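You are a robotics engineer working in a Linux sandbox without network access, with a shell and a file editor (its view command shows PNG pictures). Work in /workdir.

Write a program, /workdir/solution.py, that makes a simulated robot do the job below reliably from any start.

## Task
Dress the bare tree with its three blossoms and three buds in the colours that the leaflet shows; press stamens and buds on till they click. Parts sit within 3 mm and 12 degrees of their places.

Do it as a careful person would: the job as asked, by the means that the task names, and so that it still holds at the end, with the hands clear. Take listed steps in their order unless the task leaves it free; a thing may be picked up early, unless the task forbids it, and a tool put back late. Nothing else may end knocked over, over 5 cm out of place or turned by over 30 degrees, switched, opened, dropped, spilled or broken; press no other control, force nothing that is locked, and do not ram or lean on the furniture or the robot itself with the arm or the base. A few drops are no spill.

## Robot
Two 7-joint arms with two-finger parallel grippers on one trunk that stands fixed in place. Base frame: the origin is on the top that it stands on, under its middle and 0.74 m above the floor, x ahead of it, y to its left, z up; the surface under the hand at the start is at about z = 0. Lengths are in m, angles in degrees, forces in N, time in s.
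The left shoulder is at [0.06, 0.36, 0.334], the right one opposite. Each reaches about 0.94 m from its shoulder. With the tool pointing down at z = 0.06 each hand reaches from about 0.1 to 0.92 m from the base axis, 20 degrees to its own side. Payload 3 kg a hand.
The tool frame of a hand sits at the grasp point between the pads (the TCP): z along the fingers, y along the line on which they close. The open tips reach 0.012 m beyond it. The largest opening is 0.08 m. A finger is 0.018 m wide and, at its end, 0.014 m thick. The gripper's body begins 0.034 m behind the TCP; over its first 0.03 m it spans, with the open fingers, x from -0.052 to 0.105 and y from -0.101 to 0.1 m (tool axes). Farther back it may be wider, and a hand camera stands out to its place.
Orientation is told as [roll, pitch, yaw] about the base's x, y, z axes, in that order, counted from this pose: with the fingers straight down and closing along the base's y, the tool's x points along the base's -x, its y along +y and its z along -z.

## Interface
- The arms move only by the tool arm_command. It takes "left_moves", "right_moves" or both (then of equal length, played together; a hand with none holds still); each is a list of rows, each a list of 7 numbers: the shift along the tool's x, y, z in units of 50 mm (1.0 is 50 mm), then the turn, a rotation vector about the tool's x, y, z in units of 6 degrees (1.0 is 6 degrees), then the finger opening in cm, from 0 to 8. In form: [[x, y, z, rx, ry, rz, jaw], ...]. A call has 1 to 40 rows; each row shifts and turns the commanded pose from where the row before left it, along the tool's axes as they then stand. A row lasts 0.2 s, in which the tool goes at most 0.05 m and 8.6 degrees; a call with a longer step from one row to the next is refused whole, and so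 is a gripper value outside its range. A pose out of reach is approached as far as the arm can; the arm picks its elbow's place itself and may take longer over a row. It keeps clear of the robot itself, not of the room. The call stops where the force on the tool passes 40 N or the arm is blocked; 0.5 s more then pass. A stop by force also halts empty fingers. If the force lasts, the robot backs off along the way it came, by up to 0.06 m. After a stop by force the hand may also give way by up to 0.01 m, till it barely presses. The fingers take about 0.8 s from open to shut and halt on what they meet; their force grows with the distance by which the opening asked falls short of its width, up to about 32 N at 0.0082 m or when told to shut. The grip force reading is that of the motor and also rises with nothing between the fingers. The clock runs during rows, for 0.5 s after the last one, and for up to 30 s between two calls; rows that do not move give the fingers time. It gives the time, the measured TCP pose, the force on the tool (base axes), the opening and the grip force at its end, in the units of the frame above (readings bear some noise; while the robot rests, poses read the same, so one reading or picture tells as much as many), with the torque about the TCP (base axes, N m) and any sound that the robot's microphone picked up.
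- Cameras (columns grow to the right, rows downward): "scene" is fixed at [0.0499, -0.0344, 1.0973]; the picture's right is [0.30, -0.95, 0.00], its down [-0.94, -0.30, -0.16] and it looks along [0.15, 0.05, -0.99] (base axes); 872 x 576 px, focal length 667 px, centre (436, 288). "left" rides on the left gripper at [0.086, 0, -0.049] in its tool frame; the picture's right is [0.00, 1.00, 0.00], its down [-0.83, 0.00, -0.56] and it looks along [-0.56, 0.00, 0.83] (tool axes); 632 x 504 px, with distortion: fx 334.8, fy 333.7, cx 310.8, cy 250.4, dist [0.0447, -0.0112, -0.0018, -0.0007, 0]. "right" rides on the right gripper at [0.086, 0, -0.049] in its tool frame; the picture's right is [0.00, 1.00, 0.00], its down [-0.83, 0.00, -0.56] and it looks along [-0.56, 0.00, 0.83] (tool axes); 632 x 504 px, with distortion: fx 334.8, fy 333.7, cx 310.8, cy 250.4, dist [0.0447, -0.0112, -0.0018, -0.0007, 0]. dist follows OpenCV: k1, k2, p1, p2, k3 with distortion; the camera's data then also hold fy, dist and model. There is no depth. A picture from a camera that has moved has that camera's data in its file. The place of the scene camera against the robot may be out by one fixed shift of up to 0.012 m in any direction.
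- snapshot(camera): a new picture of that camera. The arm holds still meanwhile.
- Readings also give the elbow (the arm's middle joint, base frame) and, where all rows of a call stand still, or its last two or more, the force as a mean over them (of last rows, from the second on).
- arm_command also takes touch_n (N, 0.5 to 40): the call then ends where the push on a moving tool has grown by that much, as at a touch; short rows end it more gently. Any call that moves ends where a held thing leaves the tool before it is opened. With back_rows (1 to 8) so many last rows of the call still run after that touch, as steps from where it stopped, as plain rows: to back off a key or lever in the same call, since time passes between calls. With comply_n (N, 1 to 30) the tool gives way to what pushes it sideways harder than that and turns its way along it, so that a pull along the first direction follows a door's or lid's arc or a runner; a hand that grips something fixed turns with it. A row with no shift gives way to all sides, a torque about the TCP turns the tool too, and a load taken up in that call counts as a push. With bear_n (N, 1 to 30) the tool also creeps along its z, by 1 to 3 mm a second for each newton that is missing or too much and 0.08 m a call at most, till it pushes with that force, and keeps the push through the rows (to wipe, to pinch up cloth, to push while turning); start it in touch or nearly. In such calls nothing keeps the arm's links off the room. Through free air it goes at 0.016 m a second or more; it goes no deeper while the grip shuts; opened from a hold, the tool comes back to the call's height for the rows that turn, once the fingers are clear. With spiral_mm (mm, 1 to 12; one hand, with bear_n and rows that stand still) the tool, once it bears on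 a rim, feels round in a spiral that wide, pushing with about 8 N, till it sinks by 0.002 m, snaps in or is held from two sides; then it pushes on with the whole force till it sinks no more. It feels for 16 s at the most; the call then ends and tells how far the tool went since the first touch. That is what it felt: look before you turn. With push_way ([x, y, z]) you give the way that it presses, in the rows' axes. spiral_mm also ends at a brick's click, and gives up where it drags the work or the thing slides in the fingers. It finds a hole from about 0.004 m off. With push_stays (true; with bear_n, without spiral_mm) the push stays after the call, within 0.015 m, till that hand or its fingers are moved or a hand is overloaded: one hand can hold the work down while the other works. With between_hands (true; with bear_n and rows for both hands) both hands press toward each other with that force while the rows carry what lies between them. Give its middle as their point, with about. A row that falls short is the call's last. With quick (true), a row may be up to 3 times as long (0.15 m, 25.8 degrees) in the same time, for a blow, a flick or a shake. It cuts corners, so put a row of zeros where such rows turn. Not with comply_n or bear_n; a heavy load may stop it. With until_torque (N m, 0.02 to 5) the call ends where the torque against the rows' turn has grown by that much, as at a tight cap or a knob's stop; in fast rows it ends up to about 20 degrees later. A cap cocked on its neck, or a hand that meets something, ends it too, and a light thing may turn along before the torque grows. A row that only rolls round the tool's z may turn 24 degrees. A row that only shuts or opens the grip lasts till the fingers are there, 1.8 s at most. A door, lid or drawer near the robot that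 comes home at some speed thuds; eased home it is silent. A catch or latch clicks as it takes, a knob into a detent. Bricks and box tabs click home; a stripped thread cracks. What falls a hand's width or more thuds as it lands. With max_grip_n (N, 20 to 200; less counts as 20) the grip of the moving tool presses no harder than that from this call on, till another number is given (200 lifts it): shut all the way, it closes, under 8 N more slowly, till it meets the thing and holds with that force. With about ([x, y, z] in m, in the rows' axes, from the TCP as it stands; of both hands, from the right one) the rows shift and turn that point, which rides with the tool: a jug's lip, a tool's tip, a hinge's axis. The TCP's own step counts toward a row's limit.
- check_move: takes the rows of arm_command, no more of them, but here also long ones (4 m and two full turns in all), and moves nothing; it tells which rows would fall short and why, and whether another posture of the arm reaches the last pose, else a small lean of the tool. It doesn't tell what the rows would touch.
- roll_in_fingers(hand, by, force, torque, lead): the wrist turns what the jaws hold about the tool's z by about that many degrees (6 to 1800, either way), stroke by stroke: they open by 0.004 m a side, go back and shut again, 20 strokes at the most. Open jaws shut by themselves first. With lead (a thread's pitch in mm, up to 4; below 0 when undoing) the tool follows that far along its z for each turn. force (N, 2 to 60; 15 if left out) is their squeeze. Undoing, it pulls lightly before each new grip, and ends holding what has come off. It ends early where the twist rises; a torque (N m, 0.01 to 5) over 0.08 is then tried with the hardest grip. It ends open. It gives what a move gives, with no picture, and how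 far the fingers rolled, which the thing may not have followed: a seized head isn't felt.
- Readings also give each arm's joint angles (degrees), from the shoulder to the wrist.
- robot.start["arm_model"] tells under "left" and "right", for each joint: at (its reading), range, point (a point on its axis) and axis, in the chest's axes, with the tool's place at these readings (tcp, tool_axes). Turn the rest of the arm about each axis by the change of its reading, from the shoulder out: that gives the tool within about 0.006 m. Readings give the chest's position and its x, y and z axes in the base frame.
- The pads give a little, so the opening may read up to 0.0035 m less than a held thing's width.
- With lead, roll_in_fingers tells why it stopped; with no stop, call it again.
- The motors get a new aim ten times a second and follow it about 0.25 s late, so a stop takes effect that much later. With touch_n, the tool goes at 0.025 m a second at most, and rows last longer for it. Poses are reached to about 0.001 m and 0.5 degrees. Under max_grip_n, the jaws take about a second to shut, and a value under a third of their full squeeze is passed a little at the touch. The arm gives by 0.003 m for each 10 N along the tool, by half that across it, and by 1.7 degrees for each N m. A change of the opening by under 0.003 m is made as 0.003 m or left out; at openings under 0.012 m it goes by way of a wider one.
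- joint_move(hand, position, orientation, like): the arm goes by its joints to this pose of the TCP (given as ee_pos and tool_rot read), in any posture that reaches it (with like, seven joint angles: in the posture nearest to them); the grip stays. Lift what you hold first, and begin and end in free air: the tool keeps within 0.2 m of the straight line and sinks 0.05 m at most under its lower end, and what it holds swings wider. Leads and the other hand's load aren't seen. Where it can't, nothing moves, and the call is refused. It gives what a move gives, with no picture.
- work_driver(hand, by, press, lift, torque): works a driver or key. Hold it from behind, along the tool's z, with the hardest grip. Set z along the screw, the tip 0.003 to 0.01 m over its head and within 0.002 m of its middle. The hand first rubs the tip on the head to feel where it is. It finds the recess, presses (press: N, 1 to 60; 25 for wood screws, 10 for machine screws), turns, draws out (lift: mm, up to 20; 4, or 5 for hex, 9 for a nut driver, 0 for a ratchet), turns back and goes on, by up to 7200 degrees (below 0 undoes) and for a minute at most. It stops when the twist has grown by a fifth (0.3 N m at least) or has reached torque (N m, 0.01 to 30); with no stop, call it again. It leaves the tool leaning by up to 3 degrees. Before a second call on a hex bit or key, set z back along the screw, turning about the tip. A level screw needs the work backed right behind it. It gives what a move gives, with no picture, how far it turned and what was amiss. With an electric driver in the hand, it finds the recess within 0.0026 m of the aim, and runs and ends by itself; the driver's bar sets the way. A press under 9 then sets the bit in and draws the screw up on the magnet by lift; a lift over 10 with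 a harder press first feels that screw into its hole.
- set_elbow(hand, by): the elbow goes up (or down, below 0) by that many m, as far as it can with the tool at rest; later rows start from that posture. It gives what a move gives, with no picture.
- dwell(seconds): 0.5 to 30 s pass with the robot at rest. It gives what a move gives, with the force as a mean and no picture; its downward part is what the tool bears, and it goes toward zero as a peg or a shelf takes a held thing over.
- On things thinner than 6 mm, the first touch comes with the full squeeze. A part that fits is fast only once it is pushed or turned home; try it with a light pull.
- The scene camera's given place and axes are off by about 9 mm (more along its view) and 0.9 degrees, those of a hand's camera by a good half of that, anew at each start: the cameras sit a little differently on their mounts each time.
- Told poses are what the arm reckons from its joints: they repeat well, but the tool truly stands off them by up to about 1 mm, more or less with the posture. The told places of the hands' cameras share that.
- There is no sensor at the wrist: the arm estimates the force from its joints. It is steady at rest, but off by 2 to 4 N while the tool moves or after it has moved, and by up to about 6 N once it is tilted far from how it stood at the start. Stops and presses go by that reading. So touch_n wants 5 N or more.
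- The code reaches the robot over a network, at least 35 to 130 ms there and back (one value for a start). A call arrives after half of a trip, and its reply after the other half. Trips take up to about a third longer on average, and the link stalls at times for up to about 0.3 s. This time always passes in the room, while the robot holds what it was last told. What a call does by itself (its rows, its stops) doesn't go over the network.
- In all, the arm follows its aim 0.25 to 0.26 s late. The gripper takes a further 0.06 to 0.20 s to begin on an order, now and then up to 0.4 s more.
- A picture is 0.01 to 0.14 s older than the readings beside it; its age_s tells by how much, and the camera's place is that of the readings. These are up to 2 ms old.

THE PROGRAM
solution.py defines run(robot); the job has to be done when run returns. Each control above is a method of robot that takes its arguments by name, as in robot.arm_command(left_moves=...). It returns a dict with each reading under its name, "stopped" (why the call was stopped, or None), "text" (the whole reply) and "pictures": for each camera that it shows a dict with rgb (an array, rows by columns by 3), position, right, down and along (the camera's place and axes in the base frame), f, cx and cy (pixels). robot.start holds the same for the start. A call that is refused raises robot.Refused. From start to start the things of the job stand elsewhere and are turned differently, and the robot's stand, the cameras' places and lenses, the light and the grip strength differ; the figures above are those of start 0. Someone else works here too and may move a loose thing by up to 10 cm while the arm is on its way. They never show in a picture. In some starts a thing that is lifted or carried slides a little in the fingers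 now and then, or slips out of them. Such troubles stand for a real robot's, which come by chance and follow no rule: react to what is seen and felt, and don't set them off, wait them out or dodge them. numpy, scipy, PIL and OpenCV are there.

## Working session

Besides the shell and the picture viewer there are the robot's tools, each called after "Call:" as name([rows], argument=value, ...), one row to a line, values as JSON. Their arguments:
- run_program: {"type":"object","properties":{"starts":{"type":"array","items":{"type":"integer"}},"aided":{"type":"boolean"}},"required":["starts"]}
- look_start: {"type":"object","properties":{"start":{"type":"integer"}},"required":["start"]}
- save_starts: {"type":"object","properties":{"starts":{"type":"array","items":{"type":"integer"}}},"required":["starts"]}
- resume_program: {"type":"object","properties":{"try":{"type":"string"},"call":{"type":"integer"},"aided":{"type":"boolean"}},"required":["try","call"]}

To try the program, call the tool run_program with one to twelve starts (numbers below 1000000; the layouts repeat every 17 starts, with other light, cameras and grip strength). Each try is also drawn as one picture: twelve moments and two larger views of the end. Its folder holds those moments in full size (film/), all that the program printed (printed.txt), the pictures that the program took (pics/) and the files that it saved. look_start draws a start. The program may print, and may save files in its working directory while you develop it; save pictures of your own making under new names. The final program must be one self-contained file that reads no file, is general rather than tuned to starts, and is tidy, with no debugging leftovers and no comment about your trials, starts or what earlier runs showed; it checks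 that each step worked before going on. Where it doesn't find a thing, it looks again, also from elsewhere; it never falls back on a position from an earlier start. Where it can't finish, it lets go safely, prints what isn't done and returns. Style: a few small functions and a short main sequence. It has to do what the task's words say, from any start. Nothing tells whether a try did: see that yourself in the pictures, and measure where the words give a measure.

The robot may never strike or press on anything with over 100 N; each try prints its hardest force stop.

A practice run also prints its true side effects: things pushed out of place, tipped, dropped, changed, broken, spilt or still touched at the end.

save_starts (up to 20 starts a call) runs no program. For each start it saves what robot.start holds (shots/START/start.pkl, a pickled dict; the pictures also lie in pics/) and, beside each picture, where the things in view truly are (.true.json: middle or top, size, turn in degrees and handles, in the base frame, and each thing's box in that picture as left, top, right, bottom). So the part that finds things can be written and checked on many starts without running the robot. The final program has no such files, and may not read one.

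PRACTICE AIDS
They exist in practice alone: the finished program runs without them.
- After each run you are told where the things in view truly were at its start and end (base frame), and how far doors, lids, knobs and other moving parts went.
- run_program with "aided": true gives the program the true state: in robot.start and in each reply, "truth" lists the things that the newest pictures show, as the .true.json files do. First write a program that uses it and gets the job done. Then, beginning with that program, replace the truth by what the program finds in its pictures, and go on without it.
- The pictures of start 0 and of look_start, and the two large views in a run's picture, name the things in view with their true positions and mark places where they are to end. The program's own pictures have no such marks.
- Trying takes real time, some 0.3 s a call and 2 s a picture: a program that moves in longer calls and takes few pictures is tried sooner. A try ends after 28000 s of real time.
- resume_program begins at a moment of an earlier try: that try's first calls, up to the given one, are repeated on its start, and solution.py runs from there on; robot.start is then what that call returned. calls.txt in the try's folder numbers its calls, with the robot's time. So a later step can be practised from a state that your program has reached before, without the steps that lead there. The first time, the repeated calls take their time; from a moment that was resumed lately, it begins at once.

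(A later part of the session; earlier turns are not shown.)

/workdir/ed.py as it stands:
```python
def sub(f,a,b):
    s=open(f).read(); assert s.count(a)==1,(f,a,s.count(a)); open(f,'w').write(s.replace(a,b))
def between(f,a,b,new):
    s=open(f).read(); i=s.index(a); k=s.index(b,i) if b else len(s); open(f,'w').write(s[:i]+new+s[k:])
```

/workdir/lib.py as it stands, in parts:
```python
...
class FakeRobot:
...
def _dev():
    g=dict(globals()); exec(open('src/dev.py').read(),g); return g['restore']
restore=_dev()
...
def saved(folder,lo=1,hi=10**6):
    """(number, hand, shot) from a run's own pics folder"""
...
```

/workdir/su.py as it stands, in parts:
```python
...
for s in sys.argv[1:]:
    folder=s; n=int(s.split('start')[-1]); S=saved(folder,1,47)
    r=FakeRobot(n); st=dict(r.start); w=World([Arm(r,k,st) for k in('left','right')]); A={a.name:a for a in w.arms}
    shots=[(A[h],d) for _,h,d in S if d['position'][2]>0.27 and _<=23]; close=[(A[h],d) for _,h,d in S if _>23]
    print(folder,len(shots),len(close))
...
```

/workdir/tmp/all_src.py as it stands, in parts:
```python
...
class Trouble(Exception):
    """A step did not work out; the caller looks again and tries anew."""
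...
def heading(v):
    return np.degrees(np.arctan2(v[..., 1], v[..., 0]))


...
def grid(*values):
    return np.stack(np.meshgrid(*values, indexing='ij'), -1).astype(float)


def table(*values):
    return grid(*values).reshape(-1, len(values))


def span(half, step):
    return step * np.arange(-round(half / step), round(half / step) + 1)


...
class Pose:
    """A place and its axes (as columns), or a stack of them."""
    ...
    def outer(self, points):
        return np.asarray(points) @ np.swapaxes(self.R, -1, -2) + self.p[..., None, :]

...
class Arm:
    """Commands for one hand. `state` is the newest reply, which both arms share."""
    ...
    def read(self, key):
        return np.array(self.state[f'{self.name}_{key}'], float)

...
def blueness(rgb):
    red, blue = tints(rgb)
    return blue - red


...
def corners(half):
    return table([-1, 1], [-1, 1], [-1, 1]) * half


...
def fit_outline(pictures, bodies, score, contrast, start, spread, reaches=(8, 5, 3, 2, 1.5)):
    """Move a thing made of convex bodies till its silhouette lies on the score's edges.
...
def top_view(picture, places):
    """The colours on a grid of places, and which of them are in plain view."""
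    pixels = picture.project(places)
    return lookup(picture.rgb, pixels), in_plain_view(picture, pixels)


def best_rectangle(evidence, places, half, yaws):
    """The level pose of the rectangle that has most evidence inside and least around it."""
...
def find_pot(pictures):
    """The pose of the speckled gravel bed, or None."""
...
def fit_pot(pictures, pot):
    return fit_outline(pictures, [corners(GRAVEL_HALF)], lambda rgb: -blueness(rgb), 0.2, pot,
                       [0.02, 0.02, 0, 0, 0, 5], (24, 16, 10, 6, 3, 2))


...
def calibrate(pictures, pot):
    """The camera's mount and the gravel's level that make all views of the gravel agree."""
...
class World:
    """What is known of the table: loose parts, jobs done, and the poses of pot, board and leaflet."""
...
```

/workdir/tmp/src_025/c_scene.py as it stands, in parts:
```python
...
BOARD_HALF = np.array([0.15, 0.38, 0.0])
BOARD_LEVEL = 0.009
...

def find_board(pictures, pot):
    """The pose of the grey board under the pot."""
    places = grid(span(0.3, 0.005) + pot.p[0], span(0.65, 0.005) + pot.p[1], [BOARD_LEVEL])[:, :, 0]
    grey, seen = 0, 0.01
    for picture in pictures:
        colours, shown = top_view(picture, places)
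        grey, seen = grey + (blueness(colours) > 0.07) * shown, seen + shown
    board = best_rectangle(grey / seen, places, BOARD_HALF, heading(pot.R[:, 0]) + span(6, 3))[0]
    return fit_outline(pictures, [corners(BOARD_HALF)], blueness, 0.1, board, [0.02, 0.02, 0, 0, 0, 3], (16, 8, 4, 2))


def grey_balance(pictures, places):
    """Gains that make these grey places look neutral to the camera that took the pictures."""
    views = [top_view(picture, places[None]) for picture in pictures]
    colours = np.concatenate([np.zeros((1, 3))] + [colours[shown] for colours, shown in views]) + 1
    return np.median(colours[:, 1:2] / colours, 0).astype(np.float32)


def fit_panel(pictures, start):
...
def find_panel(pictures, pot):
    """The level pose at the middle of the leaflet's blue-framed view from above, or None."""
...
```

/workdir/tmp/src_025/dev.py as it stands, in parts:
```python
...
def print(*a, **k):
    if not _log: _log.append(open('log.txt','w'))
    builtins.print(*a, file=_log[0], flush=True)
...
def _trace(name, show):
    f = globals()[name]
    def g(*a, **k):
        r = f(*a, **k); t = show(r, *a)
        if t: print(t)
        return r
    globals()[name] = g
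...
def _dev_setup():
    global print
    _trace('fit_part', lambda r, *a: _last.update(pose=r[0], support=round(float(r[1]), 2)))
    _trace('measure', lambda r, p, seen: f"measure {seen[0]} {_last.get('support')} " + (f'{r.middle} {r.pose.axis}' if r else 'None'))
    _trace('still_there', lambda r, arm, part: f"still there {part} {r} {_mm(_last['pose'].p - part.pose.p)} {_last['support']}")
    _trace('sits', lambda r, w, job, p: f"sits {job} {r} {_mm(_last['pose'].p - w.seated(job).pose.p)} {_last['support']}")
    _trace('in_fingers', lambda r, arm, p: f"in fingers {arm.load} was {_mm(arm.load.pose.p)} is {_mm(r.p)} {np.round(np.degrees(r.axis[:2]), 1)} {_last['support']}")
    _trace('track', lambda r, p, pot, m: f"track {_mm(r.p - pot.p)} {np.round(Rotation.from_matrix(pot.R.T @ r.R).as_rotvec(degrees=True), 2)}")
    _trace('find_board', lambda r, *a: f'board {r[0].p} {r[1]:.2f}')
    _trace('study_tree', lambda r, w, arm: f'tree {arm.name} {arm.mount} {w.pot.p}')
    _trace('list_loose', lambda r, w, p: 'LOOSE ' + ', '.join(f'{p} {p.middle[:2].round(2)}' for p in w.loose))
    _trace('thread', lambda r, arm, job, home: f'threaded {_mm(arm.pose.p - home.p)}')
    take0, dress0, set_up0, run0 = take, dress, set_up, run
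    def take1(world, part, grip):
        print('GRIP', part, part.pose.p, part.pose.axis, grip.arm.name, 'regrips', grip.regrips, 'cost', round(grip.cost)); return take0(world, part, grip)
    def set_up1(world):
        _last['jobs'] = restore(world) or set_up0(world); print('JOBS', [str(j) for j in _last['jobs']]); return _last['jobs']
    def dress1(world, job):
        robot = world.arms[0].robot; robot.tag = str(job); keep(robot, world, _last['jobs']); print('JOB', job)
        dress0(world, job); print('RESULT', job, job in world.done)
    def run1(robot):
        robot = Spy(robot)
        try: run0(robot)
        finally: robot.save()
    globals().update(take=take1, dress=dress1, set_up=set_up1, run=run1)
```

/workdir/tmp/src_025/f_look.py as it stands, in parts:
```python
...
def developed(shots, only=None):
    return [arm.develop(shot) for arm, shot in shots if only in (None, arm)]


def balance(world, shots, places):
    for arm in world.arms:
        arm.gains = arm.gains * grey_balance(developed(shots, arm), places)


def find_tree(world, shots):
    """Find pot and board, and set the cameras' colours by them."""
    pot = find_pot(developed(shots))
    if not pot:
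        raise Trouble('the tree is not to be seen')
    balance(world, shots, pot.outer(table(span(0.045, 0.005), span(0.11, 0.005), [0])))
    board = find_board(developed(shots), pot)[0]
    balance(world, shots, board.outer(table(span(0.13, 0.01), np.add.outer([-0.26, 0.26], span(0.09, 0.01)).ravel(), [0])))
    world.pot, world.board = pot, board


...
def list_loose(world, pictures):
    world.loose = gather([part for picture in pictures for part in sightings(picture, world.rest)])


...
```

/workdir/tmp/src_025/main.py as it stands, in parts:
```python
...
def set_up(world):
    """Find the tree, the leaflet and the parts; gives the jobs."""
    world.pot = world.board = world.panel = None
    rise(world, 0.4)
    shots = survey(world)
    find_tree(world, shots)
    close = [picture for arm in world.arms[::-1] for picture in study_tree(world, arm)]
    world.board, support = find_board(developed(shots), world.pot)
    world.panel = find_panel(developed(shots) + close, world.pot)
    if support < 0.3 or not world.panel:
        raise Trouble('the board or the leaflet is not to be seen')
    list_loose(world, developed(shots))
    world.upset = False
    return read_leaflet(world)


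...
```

```bash
cd /workdir && python - <<'EOF'
from ed import *
s=open('su.py').read()
s=s.replace("S=saved(folder,1,47)","S=saved(folder,1,70)[:20]").replace("shots=[(A[h],d) for _,h,d in S if d['position'][2]>0.27 and _<=23]; close=[(A[h],d) for _,h,d in S if _>23]","shots=[(A[h],d) for _,h,d in S[:8]]; close=[(A[h],d) for _,h,d in S[8:]]")
open('su.py','w').write(s)
EOF
OMP_NUM_THREADS=1 python su.py runs/025_start12 runs/025_start13 runs/025_start14
```

```text
runs/025_start12 8 12
pot [ 0.326 -0.032  0.046] board [ 0.3515 -0.0344  0.009 ] [array([0.9113, 1.    , 1.0463], dtype=float32), array([0.9397, 1.    , 1.046 ], dtype=float32)]
board [ 0.236  -0.0916  0.009 ] 0.3399004514730684 0.046637744034707156
  panel cand [0.5439 0.0004 0.059 ] True [0.5437 0.0043 0.0588] 0.11
  panel cand [ 0.5782 -0.2253  0.059 ] True [ 0.5667 -0.2262  0.0595] 0.17
  panel cand [ 0.5427 -0.063   0.059 ] False [ 0.5519 -0.0555  0.0589] 0.29
  panel cand [ 0.5718 -0.1782  0.059 ] True [ 0.565  -0.1774  0.0597] 1.0
  panel cand [ 0.5504 -0.0262  0.059 ] True [ 0.5575 -0.0255  0.0593] 0.41
  panel cand [ 0.6037 -0.1715  0.059 ] True [ 0.6084 -0.1543  0.0589] 0.08
  panel cand [ 0.5433 -0.0172  0.059 ] True [ 0.5554 -0.0272  0.0589] 0.32
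  panel cand [ 0.5345 -0.0321  0.059 ] True [ 0.5409 -0.0333  0.0588] 0.09
  panel cand [ 0.5301 -0.0084  0.059 ] False [ 0.5336 -0.0077  0.059 ] 0.06
  panel cand [ 0.5384 -0.2168  0.059 ] False [ 0.5392 -0.2085  0.059 ] 0.02
  panel cand [ 0.5377 -0.1274  0.059 ] False [ 0.5414 -0.1315  0.0592] 0.12
  panel cand [ 0.5403 -0.032   0.059 ] False [ 0.5556 -0.0253  0.0601] 0.63
  panel cand [ 0.5401 -0.0249  0.059 ] False [ 0.5556 -0.0277  0.0591] 0.59
  panel cand [ 0.579  -0.1564  0.059 ] False [ 0.5649 -0.148   0.0606] 0.61
  panel cand [ 0.5348 -0.1131  0.059 ] False [ 0.5415 -0.1179  0.0592] 0.11
  panel cand [ 0.5229 -0.0484  0.059 ] False [ 0.5248 -0.0451  0.059 ] 0.03
  panel cand [ 0.5752 -0.1656  0.059 ] True [ 0.5636 -0.1778  0.0589] 1.0
  panel cand [ 0.5369 -0.02    0.059 ] True [ 0.5537 -0.0268  0.0581] 0.34
  panel cand [ 0.5348 -0.0362  0.059 ] True [ 0.5388 -0.0454  0.0578] 0.12
  panel cand [ 0.5613 -0.1327  0.059 ] False [ 0.5626 -0.1247  0.0594] 0.39
  panel cand [ 0.5297 -0.0332  0.059 ] False [ 0.514  -0.0197  0.0584] 0.08
  panel cand [ 0.5298 -0.0226  0.059 ] False [ 0.563  -0.0214  0.0593] 0.1
  panel cand [1.0462 0.1555 0.059 ] False [1.0755 0.1641 0.0615] 0.46
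  panel cand [ 0.6066 -0.1706  0.059 ] True [ 0.5637 -0.1781  0.0586] 0.93
  panel cand [ 0.5338 -0.0188  0.059 ] True [ 0.5537 -0.0214  0.0583] 0.34
runs/025_start13 8 12
pot [0.266 0.02  0.046] board [0.2952 0.0147 0.009 ] [array([0.9766, 1.    , 1.0607], dtype=float32), array([0.9622, 1.    , 1.0758], dtype=float32)]
board [ 0.1998 -0.2081  0.009 ] -1.1655071771638537 0.014723926380368098
  panel cand [0.5026 0.0468 0.059 ] True [0.5116 0.0505 0.0591] 0.35
  panel cand [ 0.5164 -0.0613  0.059 ] False [ 0.5153 -0.0754  0.0604] 0.76
  panel cand [ 0.5197 -0.1062  0.059 ] True [ 0.5151 -0.1063  0.0609] 0.99
  panel cand [ 0.521  -0.1044  0.059 ] True [ 0.5142 -0.1066  0.0608] 1.0
  panel cand [0.4964 0.0515 0.059 ] True [0.5117 0.0452 0.0571] 0.33
  panel cand [0.4905 0.0405 0.059 ] True [0.4945 0.036  0.0591] 0.09
  panel cand [ 0.4853 -0.1463  0.059 ] False [ 0.434  -0.1351  0.0585] 0.05
  panel cand [ 0.4857 -0.0578  0.059 ] False [ 0.4924 -0.0618  0.0592] 0.11
  panel cand [0.4885 0.036  0.059 ] False [0.4796 0.0307 0.0589] 0.21
  panel cand [ 0.4853 -0.048   0.059 ] False [ 0.5116 -0.0502  0.0593] 0.11
  panel cand [0.4888 0.0451 0.059 ] False [0.4933 0.0437 0.0585] 0.14
  panel cand [0.4763 0.0601 0.059 ] True [0.4625 0.0602 0.0598] 0.24
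  panel cand [ 0.5269 -0.082   0.059 ] False [ 0.5139 -0.077   0.0607] 0.62
  panel cand [ 0.5095 -0.1463  0.059 ] False [ 0.515  -0.1384  0.0591] 0.33
  panel cand [ 0.481  -0.0404  0.059 ] False [ 0.4784 -0.0424  0.0594] 0.26
  panel cand [0.4687 0.016  0.059 ] False [0.4788 0.016  0.0591] 0.59
  panel cand [ 0.5265 -0.0946  0.059 ] True [ 0.5158 -0.1058  0.0582] 1.0
  panel cand [0.494  0.0519 0.059 ] True [0.5094 0.0463 0.0576] 0.32
  panel cand [0.4887 0.0349 0.059 ] True [0.4948 0.0366 0.0581] 0.1
  panel cand [ 0.4859 -0.0553  0.059 ] True [ 0.47   -0.0569  0.059 ] 0.34
  panel cand [ 0.4832 -0.143   0.059 ] False [ 0.4785 -0.143   0.059 ] 0.11
  panel cand [ 0.4833 -0.0557  0.059 ] False [ 0.4786 -0.059   0.0591] 0.16
  panel cand [0.4853 0.0364 0.059 ] False [0.5091 0.0476 0.0594] 0.72
  panel cand [ 0.4829 -0.0447  0.059 ] False [ 0.4829 -0.0447  0.059 ] 0.0
  panel cand [0.4743 0.1493 0.059 ] True [0.4778 0.1587 0.0591] 0.2
  panel cand [0.4858 0.0465 0.059 ] False [0.4885 0.0448 0.0586] 0.09
  panel cand [ 0.5247 -0.088   0.059 ] True [ 0.5157 -0.1056  0.058 ] 0.91
  panel cand [0.4874 0.0536 0.059 ] True [0.492  0.0436 0.0582] 0.09
runs/025_start14 8 12
pot [0.33  0.07  0.046] board [0.3487 0.0684 0.009 ] [array([0.9806, 1.    , 1.0041], dtype=float32), array([0.9792, 1.    , 1.0006], dtype=float32)]
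board [0.2747 0.2589 0.009 ] 6.901369611304129 0.011615628299894404
  panel cand [0.5321 0.1027 0.059 ] True [0.5398 0.1073 0.0585] 0.19
  panel cand [ 0.5562 -0.0074  0.059 ] True [0.5491 0.0008 0.0594] 0.47
  panel cand [0.5393 0.1208 0.059 ] True [0.5468 0.1212 0.0578] 0.39
  panel cand [ 0.5521 -0.0631  0.059 ] False [ 0.5477 -0.0643  0.0602] 0.69
  panel cand [0.5385 0.1558 0.059 ] True [0.5466 0.1751 0.0591] 0.07
  panel cand [ 0.5526 -0.0298  0.059 ] True [ 0.5483 -0.0312  0.0597] 0.97
  panel cand [ 0.5518 -0.0273  0.059 ] True [ 0.5472 -0.0313  0.0595] 1.0
  panel cand [0.5313 0.1265 0.059 ] True [0.5457 0.1208 0.0571] 0.35
  panel cand [0.5303 0.1118 0.059 ] True [0.5441 0.1178 0.0591] 0.38
  panel cand [0.5201 0.0172 0.059 ] True [0.5066 0.0147 0.0595] 0.3
  panel cand [ 0.525  -0.0749  0.059 ] False [ 0.5062 -0.0624  0.059 ] 0.36
  panel cand [0.5286 0.1134 0.059 ] False [0.5328 0.1028 0.0588] 0.08
  panel cand [0.53   0.0178 0.059 ] False [0.5258 0.0121 0.0589] 0.1
  panel cand [ 0.5287 -0.0751  0.059 ] False [ 0.4955 -0.0611  0.0591] 0.04
  panel cand [0.5255 0.0892 0.059 ] True [0.541  0.0996 0.0592] 0.29
  panel cand [0.5341 0.1208 0.059 ] False [0.546  0.123  0.0582] 0.54
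  panel cand [0.5138 0.1225 0.059 ] True [0.5083 0.1136 0.06  ] 0.14
  panel cand [ 0.5753 -0.0159  0.059 ] False [ 0.5474 -0.0321  0.0601] 0.93
  panel cand [ 0.5157 -0.0735  0.059 ] False [ 0.499  -0.0631  0.0589] 0.35
  panel cand [ 0.5363 -0.0692  0.059 ] True [ 0.5461 -0.0858  0.0592] 0.37
  panel cand [0.5225 0.0303 0.059 ] False [0.5124 0.0298 0.0591] 0.34
  panel cand [0.5112 0.0895 0.059 ] False [0.5137 0.0974 0.0592] 0.67
  panel cand [ 0.5523 -0.0287  0.059 ] True [ 0.548  -0.0309  0.0593] 1.0
  panel cand [0.5291 0.1236 0.059 ] True [0.5447 0.1213 0.0577] 0.37
  panel cand [0.5272 0.1069 0.059 ] True [0.5351 0.0996 0.0588] 0.12
  panel cand [ 0.5596 -0.0023  0.059 ] False [0.5482 0.0012 0.0606] 0.54
  panel cand [0.5266 0.0173 0.059 ] False [0.5149 0.0115 0.059 ] 0.4
  panel cand [ 0.5259 -0.0741  0.059 ] False [ 0.5139 -0.0645  0.0593] 0.24
  panel cand [0.5318 0.1115 0.059 ] False [0.5443 0.118  0.0595] 0.59
  panel cand [0.5258 0.0285 0.059 ] False [0.5262 0.0221 0.059 ] 0.05
  panel cand [0.532  0.1185 0.059 ] False [0.5458 0.123  0.058 ] 0.55
  panel cand [0.9982 0.3276 0.059 ] False [1.0208 0.3161 0.0598] 0.4
  panel cand [ 0.5488 -0.027   0.059 ] True [ 0.5476 -0.0316  0.0588] 0.9
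  panel cand [0.5038 0.0939 0.059 ] True [0.4939 0.1088 0.0592] 0.24
```

```bash
cd /workdir && python - <<'EOF'
from ed import *
between('src/c_scene.py','def find_board','def grey_balance','''def find_board(pictures, pot):
    """The rough pose of the board under the pot, which is bluer than the gravel."""
    places = grid(span(0.3, 0.005) + pot.p[0], span(0.65, 0.005) + pot.p[1], [BOARD_LEVEL])[:, :, 0]
    grey, seen = 0, 0.01
    for picture in pictures:
        colours, shown = top_view(picture, places)
        grey, seen = grey + np.clip(blueness(colours) + 0.15, 0, 0.25) * shown, seen + shown
    return best_rectangle(grey / seen, places, BOARD_HALF, heading(pot.R[:, 0]) + span(6, 3))[0]


def fit_board(pictures, start):
    board, support = fit_outline(pictures, [corners(BOARD_HALF)], blueness, 0.1, start, [0.02, 0.02, 0, 0, 0, 3], (16, 8, 4, 2))
    if support < 0.3:
        raise Trouble('the board is not to be seen')
    return board


''')
sub('src/f_look.py',"board = find_board(developed(shots), pot)[0]","board = find_board(developed(shots), pot)")
sub('src/f_look.py',"world.pot, world.board = pot, board","world.pot, world.board = pot, fit_board(developed(shots), board)")
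sub('main.py',"""    world.board, support = find_board(developed(shots), world.pot)
""","""    world.board = fit_board(developed(shots), world.board)
""")
sub('main.py',"""    if support < 0.3 or not world.panel:
        raise Trouble('the board or the leaflet is not to be seen')""","""    if not world.panel:
        raise Trouble('the leaflet is not to be seen')""")
sub('src/dev.py',"_trace('find_board', lambda r, *a: f'board {r[0].p} {r[1]:.2f}')","_trace('fit_board', lambda r, *a: f'board {r.p}')")
EOF
cat > su.py <<'EOF'
from lib import *
import sys,lib
G=lib.__dict__; fo=G['fit_outline']; last={}
def fo2(*a,**k):
    r=fo(*a,**k); last['s']=r[1]; return r
G['fit_outline']=fo2
for folder in sys.argv[1:]:
    n=int(folder.split('start')[-1]); S=saved(folder,1,70)[:20]
    r=FakeRobot(n); st=dict(r.start); w=World([Arm(r,k,st) for k in('left','right')]); A={a.name:a for a in w.arms}
    shots=[(A[h],d) for _,h,d in S[:8]]; close=[(A[h],d) for _,h,d in S[8:]]
    try:
        pot=find_pot(developed(shots)); balance(w,shots,pot.outer(table(span(0.045,0.005),span(0.11,0.005),[0]))); P=developed(shots)
        b=find_board(P,pot)
        bl=lambda pl:np.percentile(np.concatenate([blueness(c[s]) for c,s in (top_view(p,pl[None]) for p in P)]),[10,50,90]).round(2)
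        stat=f"board {bl(b.outer(table(span(0.13,0.01),[-.3,-.2,.2,.3],[0])))} wood {bl(b.outer(table([-.18,-.2],span(0.3,0.01),[-.009])))}"
        find_tree(w,shots); s1=last['s']; cp=[]
        for a in w.arms[::-1]:
            P=developed(close,a)[:6]; a.mount,level=calibrate(P,w.pot); w.pot,sup=fit_pot(P,Pose(np.r_[w.pot.p[:2],level],w.pot.R)); cp+=P
        b=fit_board(developed(shots),w.board); s2=last['s']; w.board=b
        w.panel=find_panel(developed(shots)+cp,w.pot); list_loose(w,developed(shots))
        from collections import Counter
        print(folder[5:],stat,'b-pot',(b.p-w.pot.p)[:2].round(4),f'{s1:.2f} {s2:.2f} pot {sup:.2f}',w.panel.p[:2].round(3),len(w.loose),dict(Counter(p.kind.name[:2] for p in w.loose)),flush=True)
    except Trouble as e: print(folder,'TROUBLE',e)
EOF
OMP_NUM_THREADS=1 timeout 570 python su.py runs/025_* runs/019_* runs/020_* runs/021_*
```

```text
025_start12 board [0.13 0.22 0.26] wood [-0.25 -0.16 -0.1 ] b-pot [ 0.0307 -0.0007] 0.30 0.79 pot 0.59 [ 0.565 -0.177] 12 {'la': 3, 'sm': 3, 'st': 3, 'bu': 3}
025_start13 board [0.06 0.2  0.22] wood [-0.24 -0.17 -0.11] b-pot [ 0.03   -0.0018] 0.37 0.73 pot 0.57 [ 0.514 -0.107] 12 {'la': 3, 'sm': 3, 'st': 3, 'bu': 3}
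runs/025_start14 TROUBLE the board is not to be seen
runs/025_start6 TROUBLE the board is not to be seen
runs/019_start1 TROUBLE the board is not to be seen
runs/019_start2 TROUBLE the board is not to be seen
019_start3 board [0.18 0.19 0.2 ] wood [-0.21 -0.16 -0.11] b-pot [ 0.0298 -0.0013] 0.44 0.74 pot 0.55 [ 0.565 -0.107] 12 {'sm': 3, 'la': 3, 'st': 3, 'bu': 3}
runs/020_start0 TROUBLE the board is not to be seen
runs/020_start4 TROUBLE the board is not to be seen
runs/020_start5 TROUBLE the board is not to be seen
020_start7 board [-0.09  0.2   0.23] wood [-0.21 -0.16 -0.12] b-pot [ 0.03   -0.0004] 0.31 0.80 pot 0.65 [ 0.513 -0.168] 12 {'la': 3, 'sm': 3, 'st': 3, 'bu': 3}
runs/021_start10 TROUBLE the board is not to be seen
runs/021_start11 TROUBLE the board is not to be seen
runs/021_start6 TROUBLE the board is not to be seen
runs/021_start8 TROUBLE the board is not to be seen
runs/021_start9 TROUBLE the board is not to be seen
```

```bash
cd /workdir && python - <<'EOF'
from ed import *
between('src/c_scene.py','def fit_board','def grey_balance','''def fit_board(pictures, start):
    return fit_outline(pictures, [corners(BOARD_HALF)], blueness, 0.1, start, [0.02, 0.02, 0, 0, 0, 3], (16, 8, 4, 2))


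''')
sub('src/f_look.py',"fit_board(developed(shots), board)","fit_board(developed(shots), board)[0]")
sub('main.py',"""    world.board = fit_board(developed(shots), world.board)
""","""    world.board, support = fit_board(developed(shots), world.board)
""")
sub('main.py',"""    if not world.panel:
        raise Trouble('the leaflet is not to be seen')""","""    if support < 0.4 or not world.panel:
        raise Trouble('the board or the leaflet is not to be seen')""")
sub('src/dev.py',"f'board {r.p}')","f'board {r[0].p} {r[1]:.2f}')")
sub('su.py',"w.board); s2","w.board)[0]; s2")
EOF
OMP_NUM_THREADS=1 timeout 570 python su.py runs/025_* runs/019_* runs/020_* runs/021_*
```

```text
025_start12 board [0.13 0.22 0.26] wood [-0.25 -0.16 -0.1 ] b-pot [ 0.0307 -0.0007] 0.30 0.79 pot 0.59 [ 0.565 -0.177] 12 {'la': 3, 'sm': 3, 'st': 3, 'bu': 3}
025_start13 board [0.06 0.2  0.22] wood [-0.24 -0.17 -0.11] b-pot [ 0.03   -0.0018] 0.37 0.73 pot 0.57 [ 0.514 -0.107] 12 {'la': 3, 'sm': 3, 'st': 3, 'bu': 3}
025_start14 board [0.14 0.19 0.22] wood [-0.23 -0.17 -0.09] b-pot [ 0.0301 -0.0002] 0.18 0.70 pot 0.63 [ 0.548 -0.031] 12 {'sm': 3, 'la': 3, 'bu': 3, 'st': 3}
025_start6 board [0.16 0.19 0.21] wood [-0.22 -0.18 -0.12] b-pot [ 0.0307 -0.    ] 0.24 0.86 pot 0.67 [ 0.563 -0.055] 12 {'sm': 3, 'la': 3, 'st': 3, 'bu': 3}
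019_start1 board [0.1  0.18 0.2 ] wood [-0.21 -0.17 -0.13] b-pot [ 0.0301 -0.001 ] 0.25 0.80 pot 0.59 [ 0.566 -0.107] 12 {'la': 3, 'sm': 3, 'st': 3, 'bu': 3}
019_start2 board [0.14 0.2  0.22] wood [-0.24 -0.17 -0.08] b-pot [ 0.031  -0.0008] 0.24 0.80 pot 0.66 [ 0.559 -0.072] 12 {'sm': 3, 'la': 3, 'bu': 3, 'st': 3}
019_start3 board [0.18 0.19 0.2 ] wood [-0.21 -0.16 -0.11] b-pot [ 0.0298 -0.0013] 0.44 0.74 pot 0.55 [ 0.565 -0.107] 12 {'sm': 3, 'la': 3, 'st': 3, 'bu': 3}
020_start0 board [0.19 0.21 0.23] wood [-0.2  -0.16 -0.12] b-pot [ 0.0306 -0.0002] 0.26 0.87 pot 0.66 [ 0.565 -0.257] 12 {'la': 3, 'sm': 3, 'st': 3, 'bu': 3}
020_start4 board [0.09 0.14 0.23] wood [-0.23 -0.14 -0.07] b-pot [ 0.03   -0.0007] 0.16 0.67 pot 0.57 [ 0.564 -0.056] 12 {'la': 3, 'sm': 3, 'st': 3, 'bu': 3}
020_start5 board [0.16 0.2  0.21] wood [-0.2  -0.15 -0.09] b-pot [ 0.0294 -0.0008] 0.11 0.80 pot 0.61 [ 0.567 -0.109] 16 {'sm': 4, 'la': 6, 'st': 3, 'bu': 3}
020_start7 board [-0.09  0.2   0.23] wood [-0.21 -0.16 -0.12] b-pot [ 0.03   -0.0004] 0.31 0.80 pot 0.65 [ 0.513 -0.168] 12 {'la': 3, 'sm': 3, 'st': 3, 'bu': 3}
021_start10 board [0.19 0.21 0.22] wood [-0.23 -0.16 -0.08] b-pot [ 0.03   -0.0008] 0.24 0.78 pot 0.61 [ 0.564 -0.125] 12 {'la': 3, 'sm': 3, 'st': 3, 'bu': 3}
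021_start11 board [0.18 0.2  0.21] wood [-0.22 -0.17 -0.11] b-pot [ 0.0301 -0.0008] 0.18 0.80 pot 0.59 [ 0.557 -0.124] 12 {'sm': 3, 'la': 3, 'st': 3, 'bu': 3}
runs/021_start6 TROUBLE the gravel is not seen well enough to calibrate a camera
021_start8 board [0.16 0.18 0.21] wood [-0.19 -0.15 -0.12] b-pot [ 0.0303 -0.0005] 0.14 0.67 pot 0.57 [ 0.566 -0.056] 12 {'sm': 3, 'la': 3, 'st': 3, 'bu': 3}
021_start9 board [0.15 0.19 0.22] wood [-0.23 -0.18 -0.13] b-pot [ 0.03   -0.0005] 0.18 0.80 pot 0.64 [ 0.567 -0.178] 12 {'la': 3, 'sm': 3, 'st': 3, 'bu': 3}
```

```bash
cd /workdir && cat > old6.py <<'EOF'
from lib import *
import importlib.util,sys
spec=importlib.util.spec_from_file_location('old','tmp/solution_025.py'); O=importlib.util.module_from_spec(spec); sys.modules['old']=O; spec.loader.exec_module(O)
for folder,k in(('runs/025_start6',0),('runs/025_start13',40)):
    n=int(folder.split('start')[-1]); S=saved(folder,1,200)[k:k+20]
    r=FakeRobot(n); st=dict(r.start); w=O.World([O.Arm(r,k,st) for k in('left','right')]); A={a.name:a for a in w.arms}
    shots=[(A[h],d) for _,h,d in S[:8]]; close=[(A[h],d) for _,h,d in S[8:]]
    O.find_tree(w,shots)
    for a in w.arms[::-1]:
        P=O.developed(close,a)[:6]; a.mount,level=O.calibrate(P,w.pot)
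    b,s=O.find_board(O.developed(shots),w.pot); print(folder,b.p,heading(b.R[:,0]),s)
EOF
OMP_NUM_THREADS=1 python old6.py; awk '{print $4}' runs/025_start6/calls.txt | uniq -c | head -0; grep -n . runs/025_start6/printed.txt | sed -n 40,48p; ls runs/025_start6/film
```

```text
runs/025_start6 [ 0.2887 -0.1549  0.009 ] 1.88643711740892 0.012435233160621761
40:Trying again: no hand can take the yellow stamen.
41:Trying again: no hand can take the yellow stamen.
42:Trying again: no hand can take the yellow stamen.
43:Trying again: no hand can take the yellow stamen.
44:Trying again: the pink bud has slipped out of the fingers.
45:Trying again: the fingers missed the pink bud.
46:Trying again: no pink bud is to be found.
47:Trying again: no pink bud is to be found.
48:Trying again: no pink bud is to be found.
00_0s.png
01_71s.png
02_160s.png
03_389s.png
04_686s.png
05_949s.png
06_1296s.png
07_1770s.png
08_2311s.png
09_2845s.png
10_3322s.png
11_3839s.pngTraceback (most recent call last):
  File "/workdir/old6.py", line 10, in <module>
    P=O.developed(close,a)[:6]; a.mount,level=O.calibrate(P,w.pot)
                                              ~~~~~~~~~~~^^^^^^^^^
  File "/workdir/tmp/solution_025.py", line 491, in calibrate
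    raise Trouble('the gravel is not seen well enough to calibrate a camera')
old.Trouble: the gravel is not seen well enough to calibrate a camera
```

```bash
cd /workdir && awk '{printf "%s%s", (NR%10==1?" ["NR"]":""), substr($4,1,1)}' runs/025_start6/calls.txt | cut -c1-1900; echo; python - <<'EOF'
import json,glob,os
fs=sorted(glob.glob('runs/025_start6/pics/*.json'),key=lambda f:int(os.path.basename(f).split('_')[0]))
for f in fs:
    n=int(os.path.basename(f).split('_')[0])
    if 660<n<860: d=json.load(open(f)); print(n,os.path.basename(f).split('_')[1][0],[round(x,2) for x in d['position']],end='; ')
EOF
```

```text
 [1]aajjsjsjsj [11]sjjsjsjsjs [21]jsjsjsjsjs [31]jsjjsjsjsj [41]sjsjsjsjsj [51]sajsaaajaa [61]aajsjjsajj [71]jsaaajjsaa [81]aaasjjsjjs [91]ajsaaajjja [101]aaajsjsajs [111]aaajjsaaaa [121]sjjjsjsajs [131]aaajsjsajs [141]aaajjaaaaj [151]sjsajsaaaj [161]jjsaaaasjj [171]sjsajjsaaa [181]jjaaaajsjs [191]ajjjsaaajj [201]saaaasjjsj [211]sajjsaaajs [221]jsajjsaaaj [231]aaaajjsjsa [241]jjsaaajjsa [251]aaaasjsjsa [261]jjjjjsaaaj [271]saaaasjsjs [281]ajjjjsaaaj [291]jaaaajjjsj [301]sjsjsjsjsj [311]sjsjsjsjsj [321]sjsjsjsjsj [331]sjsjsjsjsj [341]sjsjsjsjsj [351]sjsjsjsjsj [361]sjsjsjsjsj [371]sjsjsjsjsj [381]sjsjsjsjsj [391]sjsjsjsjsj [401]sjsjsjsjsj [411]sjsjsjsjsj [421]sjsjsjsjsj [431]sjsjsjsjsj [441]sjsjsjsjsj [451]sjsjsjsjsj [461]sjsjjsajjj [471]jjsaaajjja [481]aaajjjsjjs [491]ajsaaajjsa [501]aaaaaaasjj [511]sjsajsaaaj [521]jjsjsjjsjs [531]ajsaaaajsj [541]sjsjsajsaa [551]ajjaaaajsj [561]sajsaaajja [571]aaajsjsajs [581]aaajjaaaaj [591]sjsajjjjsa [601]aajsaaaaaa [611]aaasjjsjsj [621]sjjsjsjsjj [631]sjsjsjsjjs [641]jsjsjsjjsj [651]jsjsjjsjjj [661]sjsjjsjsjs [671]jsjjsjsjsj [681]sjjsjsjsjj [691]sjsjsjjsjs [701]jsjsjjsjsj [711]sjsjjsjjsj [721]sjjsjjsjsj [731]jsjsjsjsjj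 [741]sjsjsjsjjs [751]jsjsjjsjsj [761]sjjsjsjsjs [771]jjsjsjsjsj [781]jsjjsjsjjs [791]jjsjsjjsjs [801]jsjsjjsjsj [811]sjsjjsjsjs [821]jjsjsjsjjs [831]jsjsjsjjsj [841]sjsjsjjsjj [851]sjsjjsjjsj [861]sjjsjsjsjs [871]jjsjsjsjsj [881]jsjsjsjjsj [891]sjsjjsjsjs [901]jsjjsjsjsj [911]sjjsjjsjsj [921]jsjjsjsjjs [931]jsjsjsjjsj [941]sjsjsjjsjs [951]jsjjsjsjsj [961]jsjsjsjsjj [971]sjsjsjsjjs [981]jjsjsjjsjj [991]jsjsjjsjsj [1001]sjsjjsjsjs [1011]jsjjsjsjsj [1021]jsjsjsjjsj [1031]sjsjsjjsjs [1041]jsjsjjsjjs [1051]jsjjsjjsjs [1061]jjsjsjsjsj [1071]jsjsjsjsjs [1081]jsjsjsjsjs [1091]jsjsjsjsjs [1101]jsjsjsjsjs [1111]jsjsjsjsjs [1121]jsjsjsjsjs [1131]jsjsjsjsjs [1141]jsjsjsjsjs [1151]jsjsjsjsjs [1161]jsjsjsjsjs [1171]jsjsjsjsjs [118

665 l [0.35, 0.12, 0.26]; 675 l [0.34, 0.12, 0.26]; 679 l [0.37, 0.34, 0.39]; 681 l [0.42, 0.02, 0.4]; 683 l [0.33, 0.03, 0.38]; 686 r [0.37, -0.5, 0.4]; 688 r [0.42, -0.18, 0.41]; 690 r [0.33, -0.19, 0.38]; 693 l [0.43, 0.42, 0.4]; 695 l [0.34, 0.5, 0.39]; 697 l [0.39, 0.18, 0.4]; 699 l [0.3, 0.19, 0.38]; 702 r [0.43, -0.26, 0.41]; 704 r [0.34, -0.34, 0.39]; 706 r [0.39, -0.02, 0.41]; 708 r [0.3, -0.03, 0.38]; 711 l [0.39, 0.42, 0.39]; 714 l [0.44, 0.1, 0.4]; 716 l [0.35, 0.11, 0.37]; 719 r [0.39, -0.42, 0.4]; 723 r [0.44, -0.1, 0.41]; 725 r [0.35, -0.11, 0.38]; 728 l [0.4, 0.34, 0.4]; 730 l [0.31, 0.42, 0.39]; 733 l [0.36, 0.1, 0.4]; 735 l [0.27, 0.11, 0.38]; 738 r [0.4, -0.34, 0.41]; 740 r [0.31, -0.42, 0.39]; 742 r [0.36, -0.1, 0.41]; 744 r [0.27, -0.11, 0.38]; 747 l [0.37, 0.34, 0.39]; 749 l [0.42, 0.02, 0.4]; 751 l [0.33, 0.03, 0.38]; 754 r [0.37, -0.5, 0.39]; 756 r [0.42, -0.18, 0.41]; 758 r [0.33, -0.19, 0.38]; 761 l [0.43, 0.42, 0.4]; 763 l [0.34, 0.5, 0.39]; 765 l [0.39, 0.18, 0.4]; 767 l [0.3, 0.19, 0.38]; 770 r [0.43, -0.26, 0.41]; 772 r [0.34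, -0.34, 0.4]; 774 r [0.39, -0.02, 0.41]; 776 r [0.3, -0.03, 0.38]; 779 l [0.39, 0.42, 0.39]; 782 l [0.44, 0.1, 0.4]; 784 l [0.35, 0.11, 0.37]; 787 r [0.39, -0.42, 0.39]; 790 r [0.44, -0.1, 0.41]; 793 r [0.35, -0.11, 0.38]; 796 l [0.4, 0.34, 0.4]; 798 l [0.31, 0.42, 0.39]; 800 l [0.36, 0.1, 0.4]; 802 l [0.27, 0.11, 0.38]; 805 r [0.4, -0.34, 0.41]; 807 r [0.31, -0.42, 0.39]; 809 r [0.36, -0.1, 0.41]; 811 r [0.27, -0.11, 0.38]; 814 l [0.37, 0.34, 0.39]; 816 l [0.42, 0.02, 0.4]; 818 l [0.33, 0.03, 0.38]; 821 r [0.37, -0.5, 0.39]; 823 r [0.42, -0.18, 0.41]; 825 r [0.33, -0.19, 0.38]; 828 l [0.43, 0.42, 0.4]; 830 l [0.34, 0.5, 0.39]; 832 l [0.39, 0.18, 0.4]; 834 l [0.3, 0.19, 0.37]; 837 r [0.43, -0.26, 0.41]; 839 r [0.34, -0.34, 0.39]; 841 r [0.39, -0.02, 0.41]; 843 r [0.3, -0.03, 0.38]; 846 l [0.39, 0.42, 0.39]; 849 l [0.44, 0.1, 0.4]; 851 l [0.35, 0.11, 0.37]; 855 r [0.39, -0.42, 0.39]; 858 r [0.44, -0.1, 0.41]; 
```

```bash
cd /workdir && cat > sheetp.py <<'EOF'
from lib import *
import sys
folder=sys.argv[1]; a,b=map(int,sys.argv[2:4]); S=saved(folder,a,b); sc=float(sys.argv[4]) if sys.argv[4:] else 0.5
ims=[]
for n,h,d in S:
    im=cv2.resize(np.ascontiguousarray(d['rgb'][...,::-1]),None,fx=sc,fy=sc,interpolation=cv2.INTER_AREA); cv2.putText(im,f"{n} {h[0]} {np.round(d['position'],2)}",(3,14),0,0.45,(0,255,255),1); ims.append(im)
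c=int(1300//ims[0].shape[1])
while len(ims)%c: ims.append(ims[0]*0)
cv2.imwrite('tmp/sheet.png',np.vstack([np.hstack(ims[k:k+c]) for k in range(0,len(ims),c)]))
EOF
python sheetp.py runs/025_start6 515 560; sed -n 510,545p runs/025_start6/calls.txt | tr '\n' ';'
```

```text
510 1060.7 s joint_move;511 1060.8 s snapshot;512 1063.6 s joint_move;513 1063.7 s snapshot;514 1065.3 s arm_command;515 1067.6 s joint_move;516 1067.7 s snapshot;517 1070.3 s arm_command;518 1071.4 s arm_command;519 1073.0 s arm_command;520 1075.7 s joint_move;521 1076.4 s joint_move;522 1078.5 s joint_move;523 1078.6 s snapshot;524 1081.3 s joint_move;525 1081.4 s snapshot;526 1082.5 s joint_move;527 1084.1 s joint_move;528 1084.2 s snapshot;529 1085.9 s joint_move;530 1086.0 s snapshot;531 1098.1 s arm_command;532 1099.2 s joint_move;533 1099.2 s snapshot;534 1101.8 s arm_command;535 1103.0 s arm_command;536 1104.2 s arm_command;537 1105.7 s arm_command;538 1107.3 s joint_move;539 1107.3 s snapshot;540 1109.1 s joint_move;541 1109.2 s snapshot;542 1111.1 s joint_move;543 1111.2 s snapshot;544 1114.1 s joint_move;545 1114.2 s snapshot;
```

View /workdir/tmp/sheet.png

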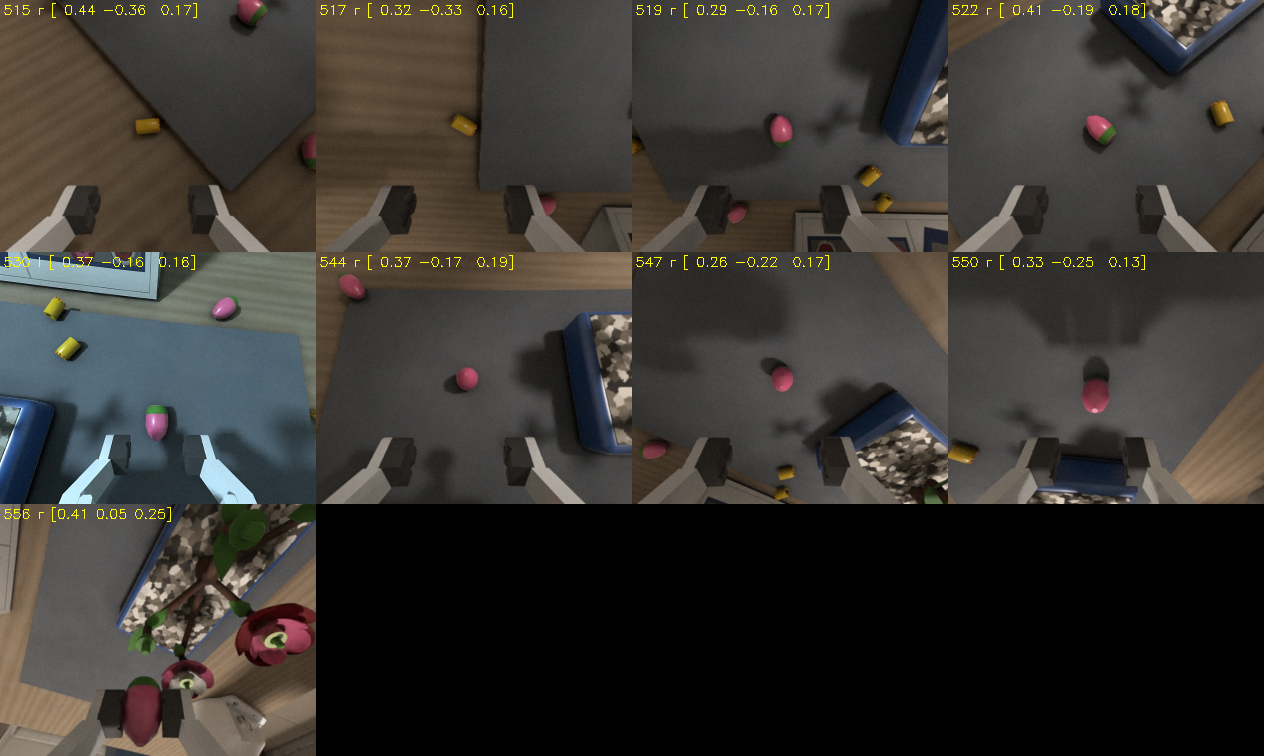

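```bash
cd /workdir && python sheetp.py runs/025_start6 565 625
```

```text
(no output)
```

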